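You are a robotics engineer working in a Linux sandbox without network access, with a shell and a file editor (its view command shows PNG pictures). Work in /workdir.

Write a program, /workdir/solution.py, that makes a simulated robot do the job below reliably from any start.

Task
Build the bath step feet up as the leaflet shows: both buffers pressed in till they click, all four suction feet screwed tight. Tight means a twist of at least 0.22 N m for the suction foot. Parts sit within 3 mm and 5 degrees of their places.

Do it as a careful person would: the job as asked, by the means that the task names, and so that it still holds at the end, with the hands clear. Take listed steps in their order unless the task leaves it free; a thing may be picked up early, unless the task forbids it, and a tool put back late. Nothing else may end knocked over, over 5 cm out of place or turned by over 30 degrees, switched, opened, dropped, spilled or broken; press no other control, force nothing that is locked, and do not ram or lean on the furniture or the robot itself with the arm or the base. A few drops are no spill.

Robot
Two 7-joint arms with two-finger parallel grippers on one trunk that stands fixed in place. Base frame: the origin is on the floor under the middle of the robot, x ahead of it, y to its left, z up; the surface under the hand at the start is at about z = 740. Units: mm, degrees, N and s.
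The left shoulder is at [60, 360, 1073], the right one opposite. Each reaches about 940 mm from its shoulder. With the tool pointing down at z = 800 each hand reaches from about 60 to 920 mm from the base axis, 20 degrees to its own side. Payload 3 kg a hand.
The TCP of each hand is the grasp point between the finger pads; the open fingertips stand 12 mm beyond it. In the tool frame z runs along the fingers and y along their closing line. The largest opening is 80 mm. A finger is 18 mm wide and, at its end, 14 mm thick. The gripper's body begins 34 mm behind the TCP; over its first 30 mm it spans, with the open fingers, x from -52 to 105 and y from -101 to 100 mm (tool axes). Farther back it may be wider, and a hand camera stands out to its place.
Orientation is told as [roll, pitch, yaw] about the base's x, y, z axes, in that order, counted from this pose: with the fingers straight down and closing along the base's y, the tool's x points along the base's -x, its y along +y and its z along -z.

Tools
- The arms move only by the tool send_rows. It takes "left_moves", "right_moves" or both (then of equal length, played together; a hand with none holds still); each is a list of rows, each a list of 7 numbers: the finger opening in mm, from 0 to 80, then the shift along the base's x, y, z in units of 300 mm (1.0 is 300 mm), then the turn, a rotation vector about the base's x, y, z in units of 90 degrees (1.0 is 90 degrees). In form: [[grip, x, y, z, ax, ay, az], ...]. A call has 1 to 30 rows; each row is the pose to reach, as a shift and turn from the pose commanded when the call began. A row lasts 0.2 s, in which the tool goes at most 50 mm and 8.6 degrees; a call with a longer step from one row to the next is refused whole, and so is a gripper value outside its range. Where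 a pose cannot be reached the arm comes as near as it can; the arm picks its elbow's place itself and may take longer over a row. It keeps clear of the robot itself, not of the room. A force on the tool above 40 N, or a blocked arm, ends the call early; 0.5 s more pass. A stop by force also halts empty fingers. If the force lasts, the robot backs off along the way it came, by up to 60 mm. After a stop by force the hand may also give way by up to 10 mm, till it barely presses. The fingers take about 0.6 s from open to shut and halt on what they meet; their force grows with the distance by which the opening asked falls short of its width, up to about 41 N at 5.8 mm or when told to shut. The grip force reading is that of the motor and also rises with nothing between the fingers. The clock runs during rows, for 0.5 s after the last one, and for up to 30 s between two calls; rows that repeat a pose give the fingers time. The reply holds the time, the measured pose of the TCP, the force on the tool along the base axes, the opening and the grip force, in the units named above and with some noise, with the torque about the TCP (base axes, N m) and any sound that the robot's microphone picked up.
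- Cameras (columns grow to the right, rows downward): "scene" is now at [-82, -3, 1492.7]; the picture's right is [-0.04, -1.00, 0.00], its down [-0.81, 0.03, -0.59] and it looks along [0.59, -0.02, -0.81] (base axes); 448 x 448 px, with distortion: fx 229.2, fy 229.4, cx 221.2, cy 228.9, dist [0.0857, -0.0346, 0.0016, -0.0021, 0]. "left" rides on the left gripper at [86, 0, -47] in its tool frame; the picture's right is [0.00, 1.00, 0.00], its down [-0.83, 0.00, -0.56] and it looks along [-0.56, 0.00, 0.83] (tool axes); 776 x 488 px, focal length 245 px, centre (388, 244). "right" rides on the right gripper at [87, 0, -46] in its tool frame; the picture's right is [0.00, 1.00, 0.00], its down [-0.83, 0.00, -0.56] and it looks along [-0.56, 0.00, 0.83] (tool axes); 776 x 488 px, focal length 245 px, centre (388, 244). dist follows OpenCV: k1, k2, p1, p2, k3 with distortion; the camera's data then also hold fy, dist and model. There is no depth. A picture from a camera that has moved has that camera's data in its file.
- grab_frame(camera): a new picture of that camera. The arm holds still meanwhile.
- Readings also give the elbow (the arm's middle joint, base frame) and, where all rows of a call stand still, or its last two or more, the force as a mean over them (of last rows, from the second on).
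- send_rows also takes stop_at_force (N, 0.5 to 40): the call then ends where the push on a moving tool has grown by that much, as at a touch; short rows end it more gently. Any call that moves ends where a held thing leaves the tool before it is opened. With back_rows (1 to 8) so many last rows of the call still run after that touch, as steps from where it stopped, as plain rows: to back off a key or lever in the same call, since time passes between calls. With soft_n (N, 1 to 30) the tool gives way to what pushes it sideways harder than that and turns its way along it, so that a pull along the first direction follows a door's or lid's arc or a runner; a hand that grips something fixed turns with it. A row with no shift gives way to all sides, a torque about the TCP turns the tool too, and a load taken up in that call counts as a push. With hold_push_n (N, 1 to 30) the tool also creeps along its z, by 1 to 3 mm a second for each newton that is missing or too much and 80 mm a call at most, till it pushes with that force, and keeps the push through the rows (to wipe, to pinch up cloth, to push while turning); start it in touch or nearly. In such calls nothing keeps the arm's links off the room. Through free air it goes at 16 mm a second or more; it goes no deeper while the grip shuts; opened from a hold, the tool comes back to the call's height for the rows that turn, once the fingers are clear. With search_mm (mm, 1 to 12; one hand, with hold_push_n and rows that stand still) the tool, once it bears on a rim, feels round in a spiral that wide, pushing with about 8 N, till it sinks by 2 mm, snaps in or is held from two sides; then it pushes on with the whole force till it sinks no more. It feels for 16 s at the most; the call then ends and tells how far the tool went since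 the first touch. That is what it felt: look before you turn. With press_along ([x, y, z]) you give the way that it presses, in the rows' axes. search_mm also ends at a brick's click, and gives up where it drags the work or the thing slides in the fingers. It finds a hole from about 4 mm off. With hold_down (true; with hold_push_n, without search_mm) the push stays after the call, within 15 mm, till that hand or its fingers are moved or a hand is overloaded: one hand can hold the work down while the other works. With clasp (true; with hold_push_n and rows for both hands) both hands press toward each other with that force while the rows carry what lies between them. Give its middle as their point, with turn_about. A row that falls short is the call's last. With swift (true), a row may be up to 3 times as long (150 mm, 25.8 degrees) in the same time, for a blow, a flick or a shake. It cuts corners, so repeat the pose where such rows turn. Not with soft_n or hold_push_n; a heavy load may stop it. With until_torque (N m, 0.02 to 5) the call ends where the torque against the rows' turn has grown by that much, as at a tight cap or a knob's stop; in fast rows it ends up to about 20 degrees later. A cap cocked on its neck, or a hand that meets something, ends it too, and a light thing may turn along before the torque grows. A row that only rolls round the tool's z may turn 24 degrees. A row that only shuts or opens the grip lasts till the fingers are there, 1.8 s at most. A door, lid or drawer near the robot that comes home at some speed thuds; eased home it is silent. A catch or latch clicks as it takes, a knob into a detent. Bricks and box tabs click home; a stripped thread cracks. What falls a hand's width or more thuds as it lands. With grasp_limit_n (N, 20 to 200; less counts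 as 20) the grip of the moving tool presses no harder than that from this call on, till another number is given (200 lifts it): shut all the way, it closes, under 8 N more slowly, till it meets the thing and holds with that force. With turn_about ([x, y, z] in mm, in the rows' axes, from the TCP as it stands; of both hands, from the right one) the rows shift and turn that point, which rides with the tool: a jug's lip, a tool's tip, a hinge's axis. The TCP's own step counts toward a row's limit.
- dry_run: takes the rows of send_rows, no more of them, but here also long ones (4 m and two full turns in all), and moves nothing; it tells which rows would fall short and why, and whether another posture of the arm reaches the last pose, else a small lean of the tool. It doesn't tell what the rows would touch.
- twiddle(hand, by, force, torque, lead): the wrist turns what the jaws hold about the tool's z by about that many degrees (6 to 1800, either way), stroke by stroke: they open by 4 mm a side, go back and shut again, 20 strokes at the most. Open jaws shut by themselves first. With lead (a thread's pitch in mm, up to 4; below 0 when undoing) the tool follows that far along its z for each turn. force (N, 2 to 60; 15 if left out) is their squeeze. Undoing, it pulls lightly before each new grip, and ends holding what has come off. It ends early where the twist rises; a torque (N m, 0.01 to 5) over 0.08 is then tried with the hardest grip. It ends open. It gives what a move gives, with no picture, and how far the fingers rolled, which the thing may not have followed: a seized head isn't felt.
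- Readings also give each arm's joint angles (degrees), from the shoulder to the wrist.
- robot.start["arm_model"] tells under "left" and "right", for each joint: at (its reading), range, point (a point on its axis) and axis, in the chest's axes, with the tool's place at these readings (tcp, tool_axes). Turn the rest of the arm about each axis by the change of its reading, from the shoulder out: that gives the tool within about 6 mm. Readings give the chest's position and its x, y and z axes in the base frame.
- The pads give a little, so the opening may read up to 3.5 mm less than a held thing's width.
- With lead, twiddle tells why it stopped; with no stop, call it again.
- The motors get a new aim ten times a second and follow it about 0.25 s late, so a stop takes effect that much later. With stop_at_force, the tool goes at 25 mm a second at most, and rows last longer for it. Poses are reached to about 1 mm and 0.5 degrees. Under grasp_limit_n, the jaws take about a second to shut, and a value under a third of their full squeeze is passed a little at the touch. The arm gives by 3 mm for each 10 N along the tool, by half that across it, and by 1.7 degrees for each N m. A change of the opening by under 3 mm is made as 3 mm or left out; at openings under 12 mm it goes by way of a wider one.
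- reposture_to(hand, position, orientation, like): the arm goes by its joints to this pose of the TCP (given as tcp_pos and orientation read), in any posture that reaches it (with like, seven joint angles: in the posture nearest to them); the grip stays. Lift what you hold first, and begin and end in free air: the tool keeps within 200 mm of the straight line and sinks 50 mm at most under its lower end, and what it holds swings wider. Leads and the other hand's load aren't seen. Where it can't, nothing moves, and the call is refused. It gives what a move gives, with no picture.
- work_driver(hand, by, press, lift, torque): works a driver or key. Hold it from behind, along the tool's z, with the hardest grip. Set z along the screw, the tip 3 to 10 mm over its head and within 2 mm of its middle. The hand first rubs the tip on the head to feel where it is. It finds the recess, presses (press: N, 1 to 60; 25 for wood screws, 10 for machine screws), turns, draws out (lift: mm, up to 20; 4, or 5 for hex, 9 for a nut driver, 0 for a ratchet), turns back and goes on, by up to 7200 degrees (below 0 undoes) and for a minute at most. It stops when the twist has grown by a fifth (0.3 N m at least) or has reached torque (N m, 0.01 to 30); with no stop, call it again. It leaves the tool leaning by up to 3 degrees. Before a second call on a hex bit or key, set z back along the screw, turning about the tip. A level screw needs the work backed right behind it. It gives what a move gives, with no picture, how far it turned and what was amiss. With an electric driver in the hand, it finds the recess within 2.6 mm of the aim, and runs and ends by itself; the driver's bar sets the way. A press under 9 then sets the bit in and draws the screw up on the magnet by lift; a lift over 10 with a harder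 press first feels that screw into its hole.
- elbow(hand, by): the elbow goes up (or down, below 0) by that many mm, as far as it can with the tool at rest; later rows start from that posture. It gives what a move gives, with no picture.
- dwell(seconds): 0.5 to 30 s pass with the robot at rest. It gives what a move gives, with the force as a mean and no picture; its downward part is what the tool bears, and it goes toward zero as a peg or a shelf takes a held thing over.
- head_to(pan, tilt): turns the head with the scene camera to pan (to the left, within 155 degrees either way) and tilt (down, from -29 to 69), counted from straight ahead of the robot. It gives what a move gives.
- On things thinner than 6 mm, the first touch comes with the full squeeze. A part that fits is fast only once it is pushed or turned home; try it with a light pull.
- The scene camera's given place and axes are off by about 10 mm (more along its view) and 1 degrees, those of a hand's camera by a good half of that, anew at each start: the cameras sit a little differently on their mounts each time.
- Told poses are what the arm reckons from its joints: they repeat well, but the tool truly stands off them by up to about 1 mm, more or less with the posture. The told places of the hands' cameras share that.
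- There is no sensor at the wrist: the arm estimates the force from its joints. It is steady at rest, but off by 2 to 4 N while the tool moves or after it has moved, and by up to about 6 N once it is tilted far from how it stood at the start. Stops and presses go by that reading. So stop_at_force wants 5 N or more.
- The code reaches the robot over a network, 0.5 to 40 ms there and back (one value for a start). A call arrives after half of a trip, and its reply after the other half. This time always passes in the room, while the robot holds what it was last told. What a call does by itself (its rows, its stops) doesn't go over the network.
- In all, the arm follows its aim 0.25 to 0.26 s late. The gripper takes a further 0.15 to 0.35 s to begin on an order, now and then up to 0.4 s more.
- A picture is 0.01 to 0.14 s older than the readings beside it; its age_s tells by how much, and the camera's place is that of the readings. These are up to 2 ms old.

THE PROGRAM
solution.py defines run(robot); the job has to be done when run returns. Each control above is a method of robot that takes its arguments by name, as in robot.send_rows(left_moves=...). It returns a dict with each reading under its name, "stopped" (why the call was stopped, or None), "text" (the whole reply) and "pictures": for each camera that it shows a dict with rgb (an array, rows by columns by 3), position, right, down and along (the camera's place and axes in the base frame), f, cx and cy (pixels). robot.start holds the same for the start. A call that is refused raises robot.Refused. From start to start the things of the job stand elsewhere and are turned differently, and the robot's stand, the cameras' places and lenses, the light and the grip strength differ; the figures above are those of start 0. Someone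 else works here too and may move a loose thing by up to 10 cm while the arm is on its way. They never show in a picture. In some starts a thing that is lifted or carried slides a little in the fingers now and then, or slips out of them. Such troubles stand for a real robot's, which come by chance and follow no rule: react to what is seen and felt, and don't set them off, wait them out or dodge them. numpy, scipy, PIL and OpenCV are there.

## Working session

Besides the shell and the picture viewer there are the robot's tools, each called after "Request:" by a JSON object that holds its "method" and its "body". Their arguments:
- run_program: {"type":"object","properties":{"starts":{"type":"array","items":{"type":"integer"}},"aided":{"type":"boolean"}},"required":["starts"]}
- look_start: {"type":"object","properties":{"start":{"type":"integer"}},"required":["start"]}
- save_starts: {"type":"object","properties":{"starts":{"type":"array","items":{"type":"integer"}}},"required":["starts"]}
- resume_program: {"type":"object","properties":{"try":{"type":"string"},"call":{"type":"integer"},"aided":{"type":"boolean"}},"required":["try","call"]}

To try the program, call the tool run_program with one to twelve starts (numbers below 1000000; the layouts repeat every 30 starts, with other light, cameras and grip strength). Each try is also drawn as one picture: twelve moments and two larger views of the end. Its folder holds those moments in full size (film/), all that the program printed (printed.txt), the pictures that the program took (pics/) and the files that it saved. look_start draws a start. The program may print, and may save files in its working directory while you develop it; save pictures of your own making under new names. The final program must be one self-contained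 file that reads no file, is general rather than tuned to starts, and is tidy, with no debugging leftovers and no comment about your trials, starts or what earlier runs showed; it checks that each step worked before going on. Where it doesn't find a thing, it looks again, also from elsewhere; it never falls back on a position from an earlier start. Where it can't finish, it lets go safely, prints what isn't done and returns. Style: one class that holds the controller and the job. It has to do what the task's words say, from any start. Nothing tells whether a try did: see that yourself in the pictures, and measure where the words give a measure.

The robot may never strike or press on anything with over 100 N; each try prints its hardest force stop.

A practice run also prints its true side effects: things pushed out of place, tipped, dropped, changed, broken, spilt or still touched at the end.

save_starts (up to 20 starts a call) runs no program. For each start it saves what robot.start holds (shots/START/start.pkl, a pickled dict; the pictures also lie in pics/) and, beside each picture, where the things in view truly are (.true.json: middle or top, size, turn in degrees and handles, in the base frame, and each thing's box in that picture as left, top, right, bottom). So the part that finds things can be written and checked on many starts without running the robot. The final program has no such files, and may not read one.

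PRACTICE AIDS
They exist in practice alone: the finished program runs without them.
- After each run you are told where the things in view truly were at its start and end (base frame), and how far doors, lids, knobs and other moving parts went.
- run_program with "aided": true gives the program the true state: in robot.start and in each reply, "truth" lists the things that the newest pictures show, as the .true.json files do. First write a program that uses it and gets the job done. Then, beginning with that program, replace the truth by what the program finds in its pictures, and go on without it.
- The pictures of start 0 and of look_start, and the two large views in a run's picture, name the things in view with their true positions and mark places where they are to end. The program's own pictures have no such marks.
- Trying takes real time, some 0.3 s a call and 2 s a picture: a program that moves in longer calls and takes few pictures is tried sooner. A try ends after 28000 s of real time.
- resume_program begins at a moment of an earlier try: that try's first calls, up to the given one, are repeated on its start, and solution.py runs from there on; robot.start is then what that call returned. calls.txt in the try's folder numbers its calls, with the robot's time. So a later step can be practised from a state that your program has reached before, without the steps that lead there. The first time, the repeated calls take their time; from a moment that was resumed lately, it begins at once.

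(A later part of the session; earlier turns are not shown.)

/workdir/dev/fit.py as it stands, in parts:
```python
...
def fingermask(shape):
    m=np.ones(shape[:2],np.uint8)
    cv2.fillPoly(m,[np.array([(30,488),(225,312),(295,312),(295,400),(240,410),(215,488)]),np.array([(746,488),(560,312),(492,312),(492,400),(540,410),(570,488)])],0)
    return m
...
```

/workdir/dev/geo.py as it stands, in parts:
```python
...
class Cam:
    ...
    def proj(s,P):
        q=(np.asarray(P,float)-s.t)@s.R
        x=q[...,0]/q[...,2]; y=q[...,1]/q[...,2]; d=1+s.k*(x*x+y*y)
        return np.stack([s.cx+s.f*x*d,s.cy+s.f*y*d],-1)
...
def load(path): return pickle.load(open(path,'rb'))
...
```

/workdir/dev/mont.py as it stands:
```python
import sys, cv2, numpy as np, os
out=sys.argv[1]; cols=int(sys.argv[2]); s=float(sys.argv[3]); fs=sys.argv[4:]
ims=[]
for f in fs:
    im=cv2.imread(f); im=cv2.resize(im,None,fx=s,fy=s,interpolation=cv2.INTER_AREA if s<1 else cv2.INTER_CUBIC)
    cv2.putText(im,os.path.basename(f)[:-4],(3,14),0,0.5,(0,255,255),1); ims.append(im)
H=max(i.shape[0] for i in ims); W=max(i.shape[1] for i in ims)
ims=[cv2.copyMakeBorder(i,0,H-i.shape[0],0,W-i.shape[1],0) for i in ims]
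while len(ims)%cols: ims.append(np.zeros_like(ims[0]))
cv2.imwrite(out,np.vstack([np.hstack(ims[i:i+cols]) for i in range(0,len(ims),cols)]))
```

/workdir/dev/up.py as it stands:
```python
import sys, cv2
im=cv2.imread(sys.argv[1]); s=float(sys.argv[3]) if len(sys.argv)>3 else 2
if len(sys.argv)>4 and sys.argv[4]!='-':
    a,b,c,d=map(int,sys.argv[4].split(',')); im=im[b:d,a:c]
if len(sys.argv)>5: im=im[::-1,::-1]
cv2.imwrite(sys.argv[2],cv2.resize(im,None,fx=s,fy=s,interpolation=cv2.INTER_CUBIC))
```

View /tmp/m.png

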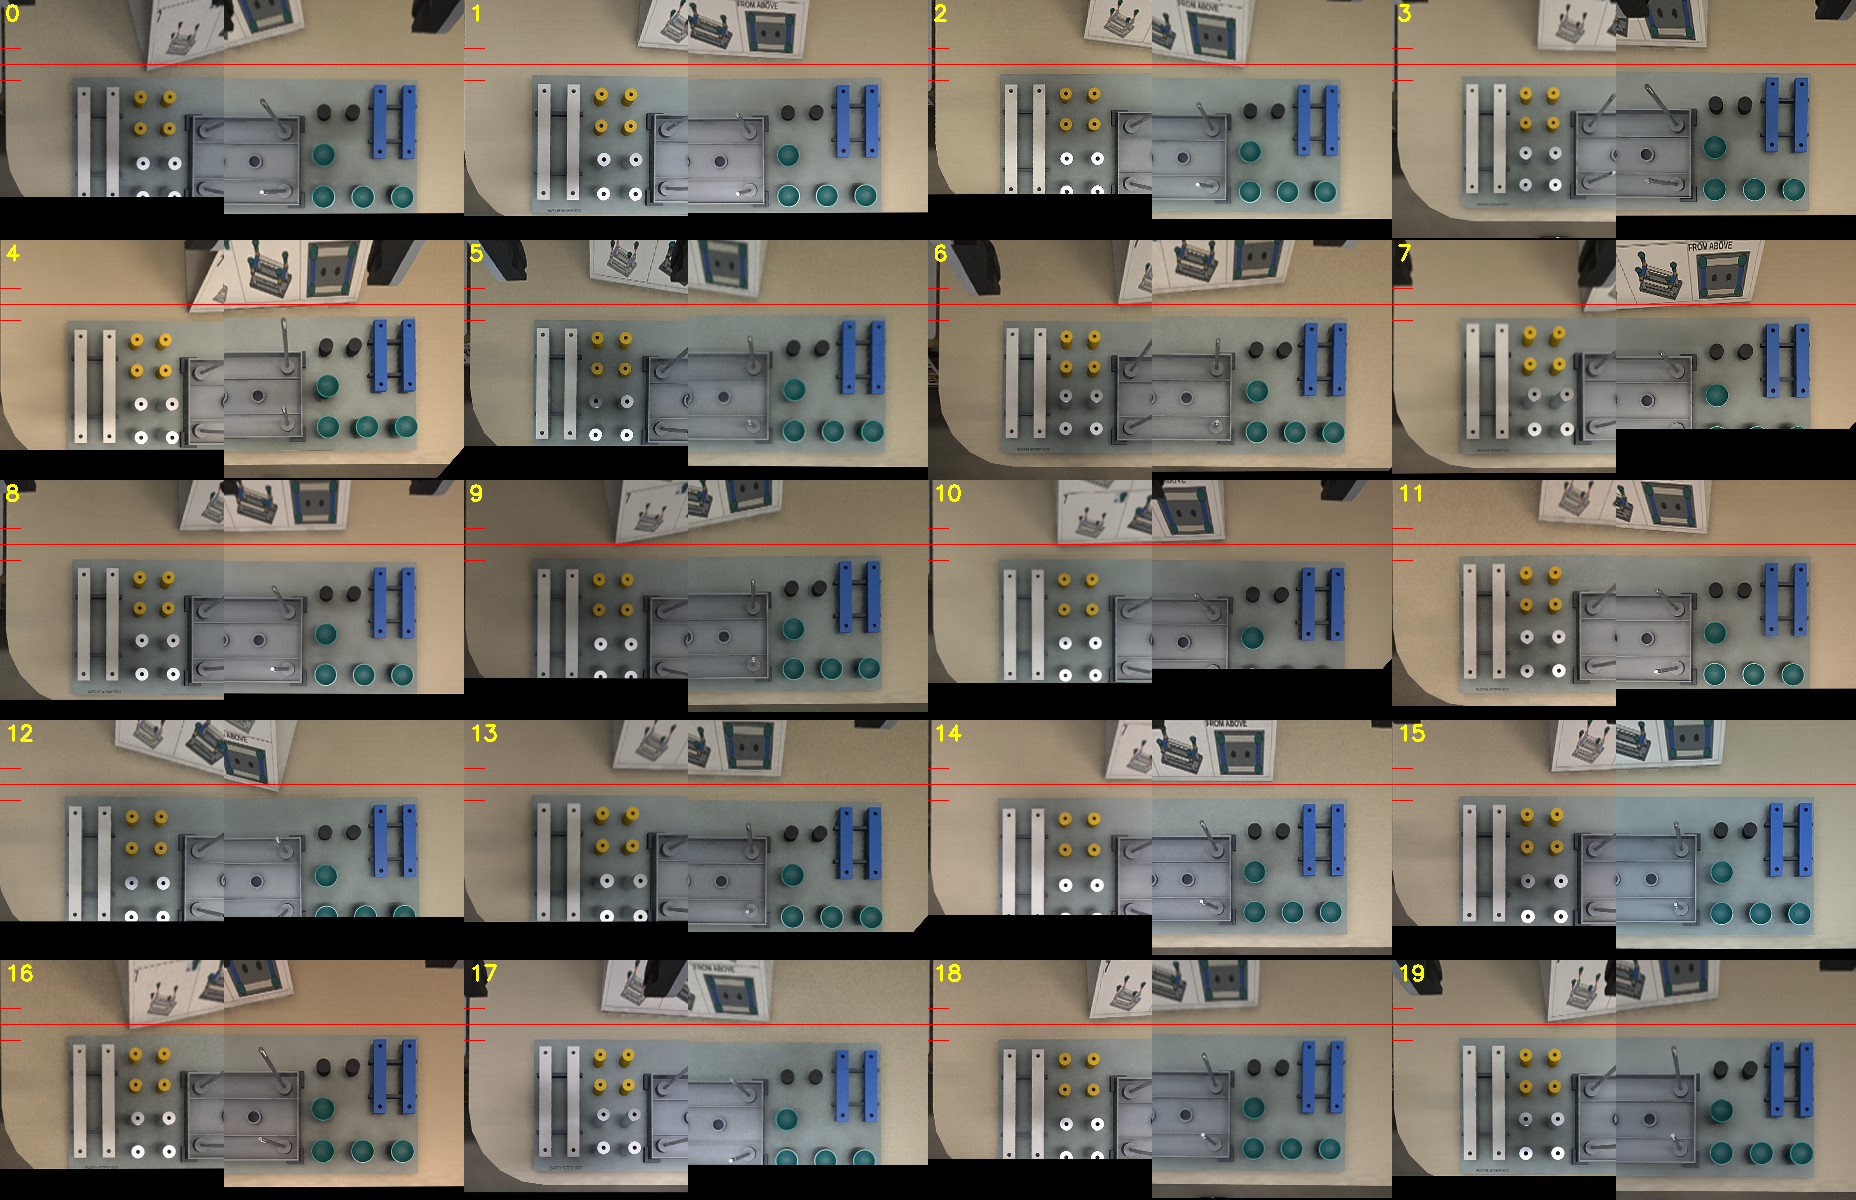

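```bash
cd /workdir; python dev/up.py runs/014_start0/f0_held.png /tmp/a.png 2.5 260,270,520,488 r; python dev/up.py runs/005_start0/b0_held.png /tmp/b.png 3.5 300,250,480,410 r;  python dev/up.py runs/004_start0/r11.png /tmp/c.png 1.1 - r; python dev/up.py runs/004_start0/r21.png /tmp/d.png 1.1 - r; python dev/up.py runs/004_start0/r04.png /tmp/e.png 4 0,10,200,140 r;python dev/up.py runs/006_start1/b0_held.png /tmp/f.png 3.5 300,250,480,420 r; python dev/mont.py /tmp/m.png 2 1 /tmp/{a,b,c,d,e,f}.png; cat dev/m2.py dev/m3.py
```

```text
from fit import *
np.set_printoptions(precision=2,suppress=True,linewidth=200)
d='../runs/004_start0/'
cal=np.load('cal_r.npy')
c={i:Cam(load(d+'r%02d.pkl'%i),cal) for i in range(22)}
ims=[]
for i,z in ((3,770),(4,770)):
    o=c[i].ortho(z,440,680,-220,120,4)[...,::-1].copy()
    for x in range(440,681,20): cv2.line(o,(0,(680-x)*4),(10,(680-x)*4),(0,255,255)); cv2.putText(o,str(x),(12,(680-x)*4+4),0,.4,(0,255,255))
    for y in range(-220,121,20): cv2.line(o,((120-y)*4,0),((120-y)*4,10),(0,255,255)); cv2.putText(o,str(y),((120-y)*4-10,22),0,.4,(0,255,255))
    ims.append(o)
cv2.imwrite('../pics/a.png',np.vstack(ims))
from fit import *
np.set_printoptions(precision=2,suppress=True,linewidth=200)
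d='../runs/004_start0/'
cal=np.load('cal_r.npy')
cams=[Cam(load(d+'r%02d.pkl'%i),cal) for i in [0,1,2,3,4,5,6,7,9,11,12,14,15,16,17,18,19,20,21]]
def sock(x,c,i): return [(*circle([x[0],x[1]+s*x[2],x[3]],x[4],32),1) for s in (-1,1)]
print('socket',fit(cams,sock,[560,-45,45,765,12.3],ws=(4,3,2,1.5),verbose=False))
def boss(x,c,i): return [(*circle([x[0]+a*x[2],x[1]+b*x[3],x[4]],x[5],32),-1) for a in (-1,1) for b in (-1,1)]
print('boss',fit(cams,boss,[560,-45,68,115,766,16],ws=(3,2,1.5)))
def rods(x,c,i): return [silh(c,[x[0]+a*x[2],x[1]+b*x[3]],x[4],775,850,16) for a in (-1,1) for b in (-1,1)]
print('rods',fit(cams,rods,[560,-45,68,115,3.5],ws=(3,2,1.5)))
def rim(x,c,i):
    a,b=x[2],x[3]; P=[[x[0]+s*a,x[1]+t*b,x[4]] for s,t in [(-1,-1),(-1,1),(1,1),(1,-1)]]
    O=[[-1,0,0],[0,1,0],[1,0,0],[0,-1,0]]
    return [(*line(P[k],P[(k+1)%4],O[k],20),1) for k in range(4)]
print('rim inner',fit(cams,rim,[560,-45,97,147,772],ws=(3,2,1.5)))
def floor(x,c,i): return [(*cv[:3],-1) for cv in rim(x,c,i)]
print('floor',fit(cams,floor,[560,-45,97,147,760],ws=(3,2,1.5)))
def buf(x,c,i): return [circle([x[0],x[1],x[4]],x[5],32),circle([x[2],x[3],x[4]],x[5],32)]
x=fit(cams,buf,[670,-250,670,-310,774,14],ws=(6,4,3,2,1.5)); print('buf',x)
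ims=[]
for k in (10,12,15,17,18):
    pass
def lines(c,ctr,zs,rs,s=8,half=45):
    u,v=c.proj([*ctr,np.mean(zs)]).astype(int)
    im=draw(c,[circle([*ctr,z],r,24) for z,r in zip(zs,rs)],s)
    im=cv2.copyMakeBorder(im,half*s,half*s,half*s,half*s,0)
    return im[v*s:(v+2*half)*s,u*s:(u+2*half)*s]
C={i:Cam(load(d+'r%02d.pkl'%i),cal) for i in range(22)}
row1=[lines(C[15],(628,-160),[866],[3.5],6),lines(C[16],(628,70),[866],[3.5],6),lines(C[14],(492,-160),[866],[3.5],6)]
row2=[lines(C[21],x[:2],[752,774],[11,14],6),lines(C[20],x[:2],[752,774],[11,14],6),lines(C[11],(560,-90),[764],[12.3],6)]
cv2.imwrite('../pics/a.png',np.vstack([np.hstack(row1),np.hstack(row2)]))[ WARN:0@0.013] global loadsave.cpp:275 findDecoder imread_('runs/006_start1/b0_held.png'): can't open/read file: check file path/integrity
Traceback (most recent call last):
  File "/workdir/dev/up.py", line 4, in <module>
    a,b,c,d=map(int,sys.argv[4].split(',')); im=im[b:d,a:c]
                                                ~~^^^^^^^^^
TypeError: 'NoneType' object is not subscriptable
[ WARN:0@0.052] global loadsave.cpp:275 findDecoder imread_('/tmp/f.png'): can't open/read file: check file path/integrity
Traceback (most recent call last):
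  File "/workdir/dev/mont.py", line 5, in <module>
    im=cv2.imread(f); im=cv2.resize(im,None,fx=s,fy=s,interpolation=cv2.INTER_AREA if s<1 else cv2.INTER_CUBIC)
                         ~~~~~~~~~~^^^^^^^^^^^^^^^^^^^^^^^^^^^^^^^^^^^^^^^^^^^^^^^^^^^^^^^^^^^^^^^^^^^^^^^^^^^^
cv2.error: OpenCV(4.12.0) /io/opencv/modules/imgproc/src/resize.cpp:4208: error: (-215:Assertion failed) !ssize.empty() in function 'resize'
```

View /tmp/m.png

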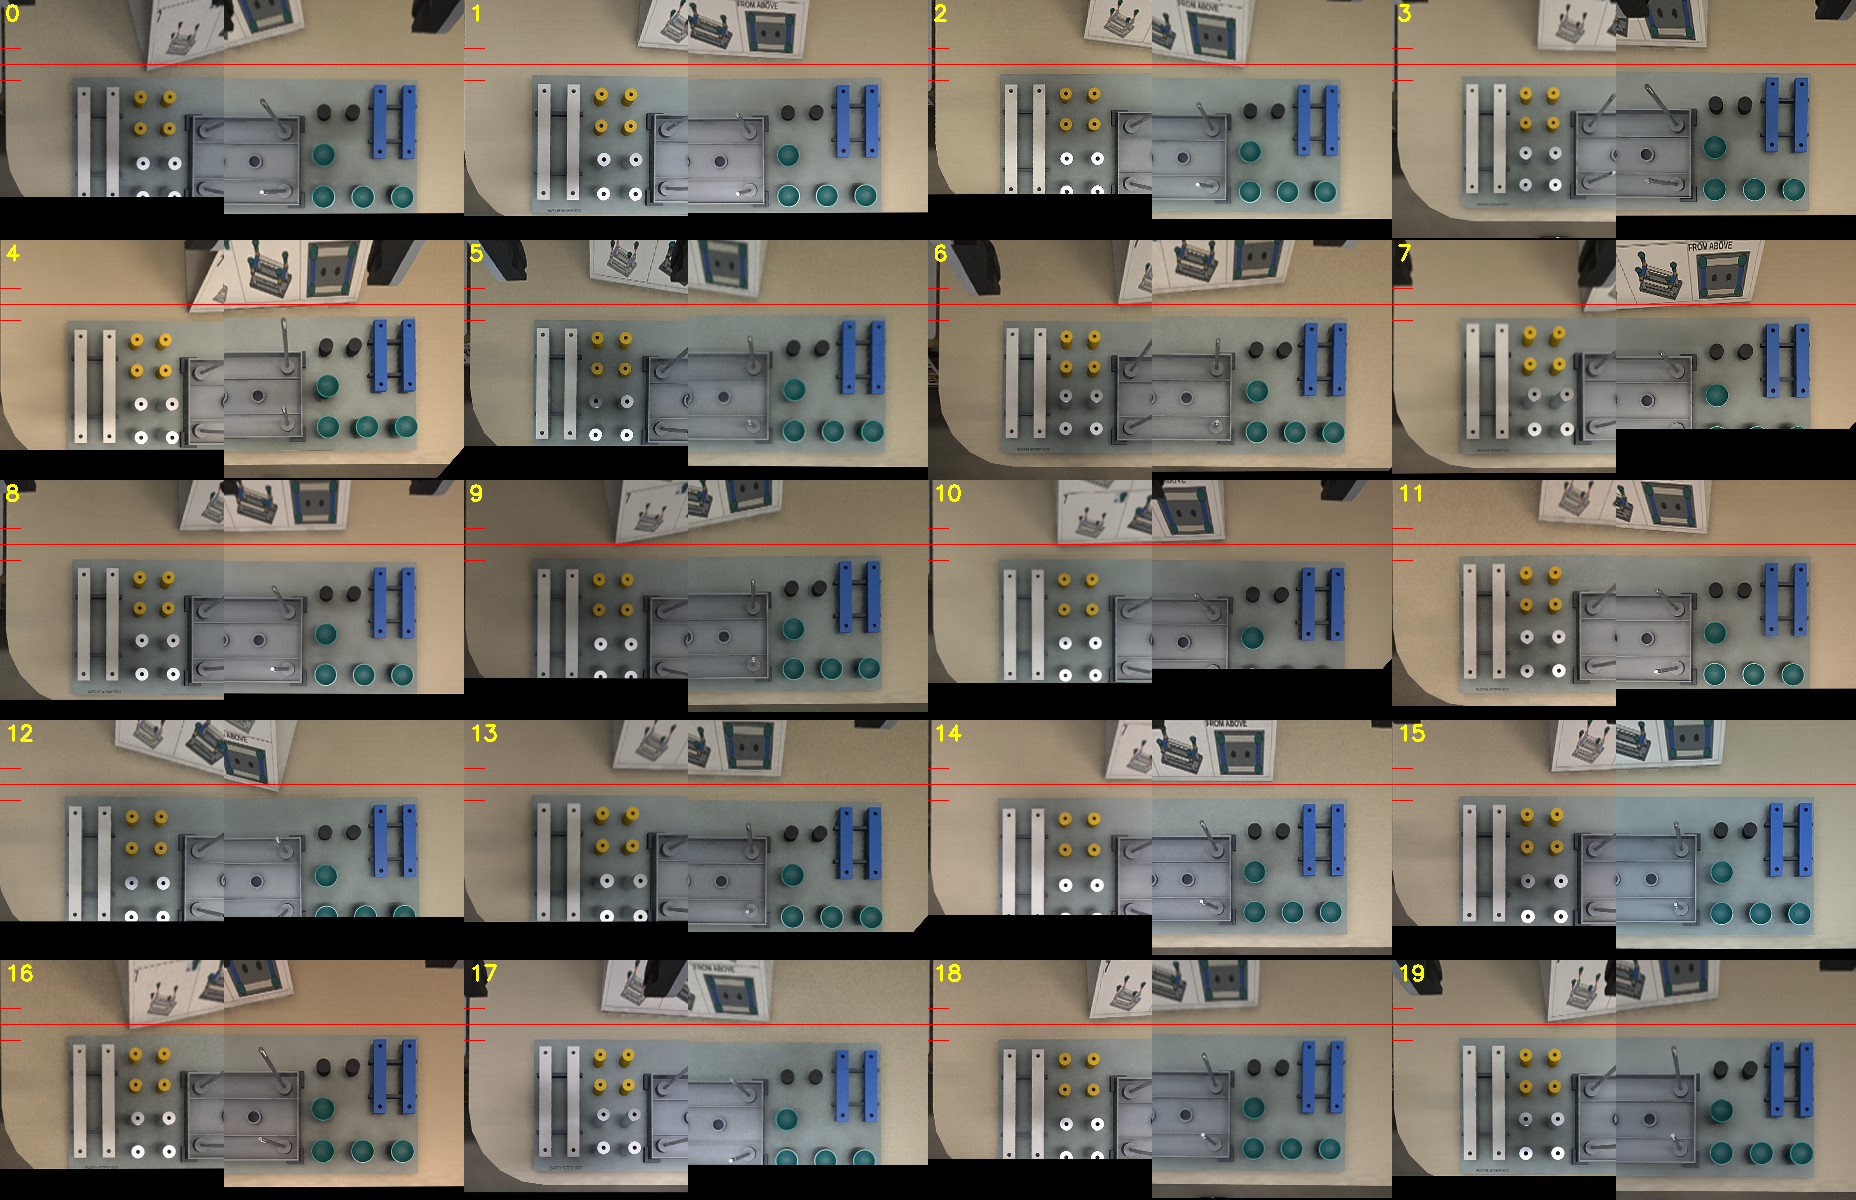

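```bash
cd /workdir/dev; cat > vote.py <<'E'
from fit import *
d='../runs/004_start0/'
cams=[Cam(load(d+'r%02d.pkl'%i),np.load('cal_r.npy')) for i in [0,1,2,3,4,5,6,7,9,11,12,14,15,16,17,18,19,20,21]]+[Cam(load(d+'l%02d.pkl'%i),np.load('cal_l.npy')) for i in range(11)]
for c in cams:
    im=cv2.GaussianBlur(np.log(c.rgb.astype(np.float32)+20),(0,0),0.6)
    gx=cv2.Sobel(im,-1,1,0)/8; gy=cv2.Sobel(im,-1,0,1)/8
    m=fingermask(c.rgb.shape)[...,None]
    c.J=np.dstack([(gx*gx).sum(2),(gx*gy).sum(2),(gy*gy).sum(2)])*m
def vote(P,T):
    tot=0
    for c in cams:
        uv=c.proj(P); t=c.proj(P+.1*T)-uv; t/=np.linalg.norm(t,axis=-1,keepdims=True)
        ok=((P-c.t)@c.R)[...,2]>20
        uv=uv.astype(np.float32)
        J=cv2.remap(c.J,uv[...,0],uv[...,1],cv2.INTER_LINEAR)
        e=np.sqrt(np.maximum(J[...,0]*t[...,1]**2-2*J[...,1]*t[...,0]*t[...,1]+J[...,2]*t[...,0]**2,0))
        tot=tot+(np.sqrt(e)*ok).mean(1)
    return tot
def show(V,a,z,name,s=4):
    V=V.reshape(len(z),len(a)); im=cv2.applyColorMap(np.uint8(255*(V-V.min())/(V.max()-V.min())),cv2.COLORMAP_TURBO)[::-1]
    im=cv2.resize(im,None,fx=s,fy=s,interpolation=cv2.INTER_NEAREST); cv2.putText(im,name,(3,14),0,.5,(255,255,255))
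    pk=np.argwhere((V==ndi.maximum_filter(V,5))&(V>V.min()+.45*(V.max()-V.min())))
    print(name,[(round(a[j],2),round(z[i],2),round(float(V[i,j]/V.max()),2)) for i,j in sorted(pk,key=lambda p:-V[tuple(p)])[:8]])
    cv2.imwrite('/tmp/v_%s.png'%name,im)
def rings(name,ctrs,r,z):
    R,Z=[g.ravel()[:,None] for g in np.meshgrid(r,z)]; a=np.linspace(0,2*np.pi,32,endpoint=False)
    V=0
    for x,y in ctrs:
        P=np.stack([x+R*np.cos(a),y+R*np.sin(a),Z+0*a],-1); T=np.stack([-np.sin(a),np.cos(a),0*a],-1)
        V=V+vote(P,T)
    show(V,r,z,name)
def lines(name,axis,a,z,span):
    A,Z=[g.ravel()[:,None] for g in np.meshgrid(a,z)]; s=np.linspace(-span,span,24); V=0
    for sg in (-1,1):
        P=np.stack([560+sg*A+0*s,-45+s+0*A,Z+0*s],-1) if axis==0 else np.stack([560+s+0*A,-45+sg*A+0*s,Z+0*s],-1)
        V=V+vote(P,np.array([0,1.,0]) if axis==0 else np.array([1.,0,0]))
    show(V,a,z,name)
A=lambda a,b:np.arange(a,b,.25)
np.set_printoptions(legacy='1.25')
rings('foot',[(480,-250),(570,-250),(480,-335)],A(3,28),A(750,790))
rings('buffer',[(670,-250),(670,-315)],A(3,28),A(750,790))
rings('spacer',[(630,160),(630,225),(700,160)],A(3,28),A(750,790))
rings('tube',[(550,160),(480,160),(550,225)],A(3,28),A(770,810))
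rings('socket',[(560,0),(560,-90)],A(3,28),A(745,785))
rings('boss',[(492,70),(492,-160),(628,70),(628,-160)],A(3,28),A(745,785))
lines('rimx',0,A(85,110),A(745,785),110)
lines('rimy',1,A(135,160),A(745,785),65)
lines('rib',0,A(28,53),A(745,785),130)
E
python vote.py; python mont.py /tmp/m.png 5 0.8 /tmp/v_{foot,buffer,spacer,tube,socket,boss,rimx,rimy,rib}.png; python mont.py /tmp/m2.png 3 0.7 /tmp/{a,b,e}.png
```

```text
foot [(22.75, 786.0, 1.0), (14.25, 751.5, 0.69), (15.5, 753.0, 0.69)]
buffer [(15.5, 775.0, 1.0), (11.5, 753.5, 0.86), (16.0, 762.75, 0.84)]
spacer [(3.75, 776.0, 1.0), (13.75, 774.75, 0.68), (13.5, 752.75, 0.63)]
tube [(3.75, 802.0, 1.0)]
socket [(12.25, 763.75, 1.0), (13.0, 753.75, 0.66)]
boss [(16.0, 765.5, 1.0), (3.75, 766.0, 0.89), (16.5, 756.5, 0.88), (27.75, 774.5, 0.66), (4.25, 779.75, 0.64), (3.0, 745.25, 0.63)]
rimx [(96.0, 771.0, 1.0), (96.5, 757.0, 0.76), (107.75, 745.0, 0.64), (107.0, 747.0, 0.63), (102.0, 746.25, 0.62), (101.75, 747.75, 0.62), (101.0, 745.75, 0.61), (90.5, 774.5, 0.55)]
rimy [(146.25, 771.0, 1.0), (148.0, 769.0, 0.95), (150.0, 752.25, 0.83), (146.5, 757.0, 0.82), (153.25, 760.25, 0.65)]
rib [(42.25, 756.5, 1.0), (41.25, 762.25, 1.0), (42.0, 757.75, 0.99), (42.0, 760.25, 0.99), (44.5, 759.0, 0.79), (37.5, 780.0, 0.65), (40.25, 776.0, 0.63), (36.75, 784.75, 0.61)]
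```

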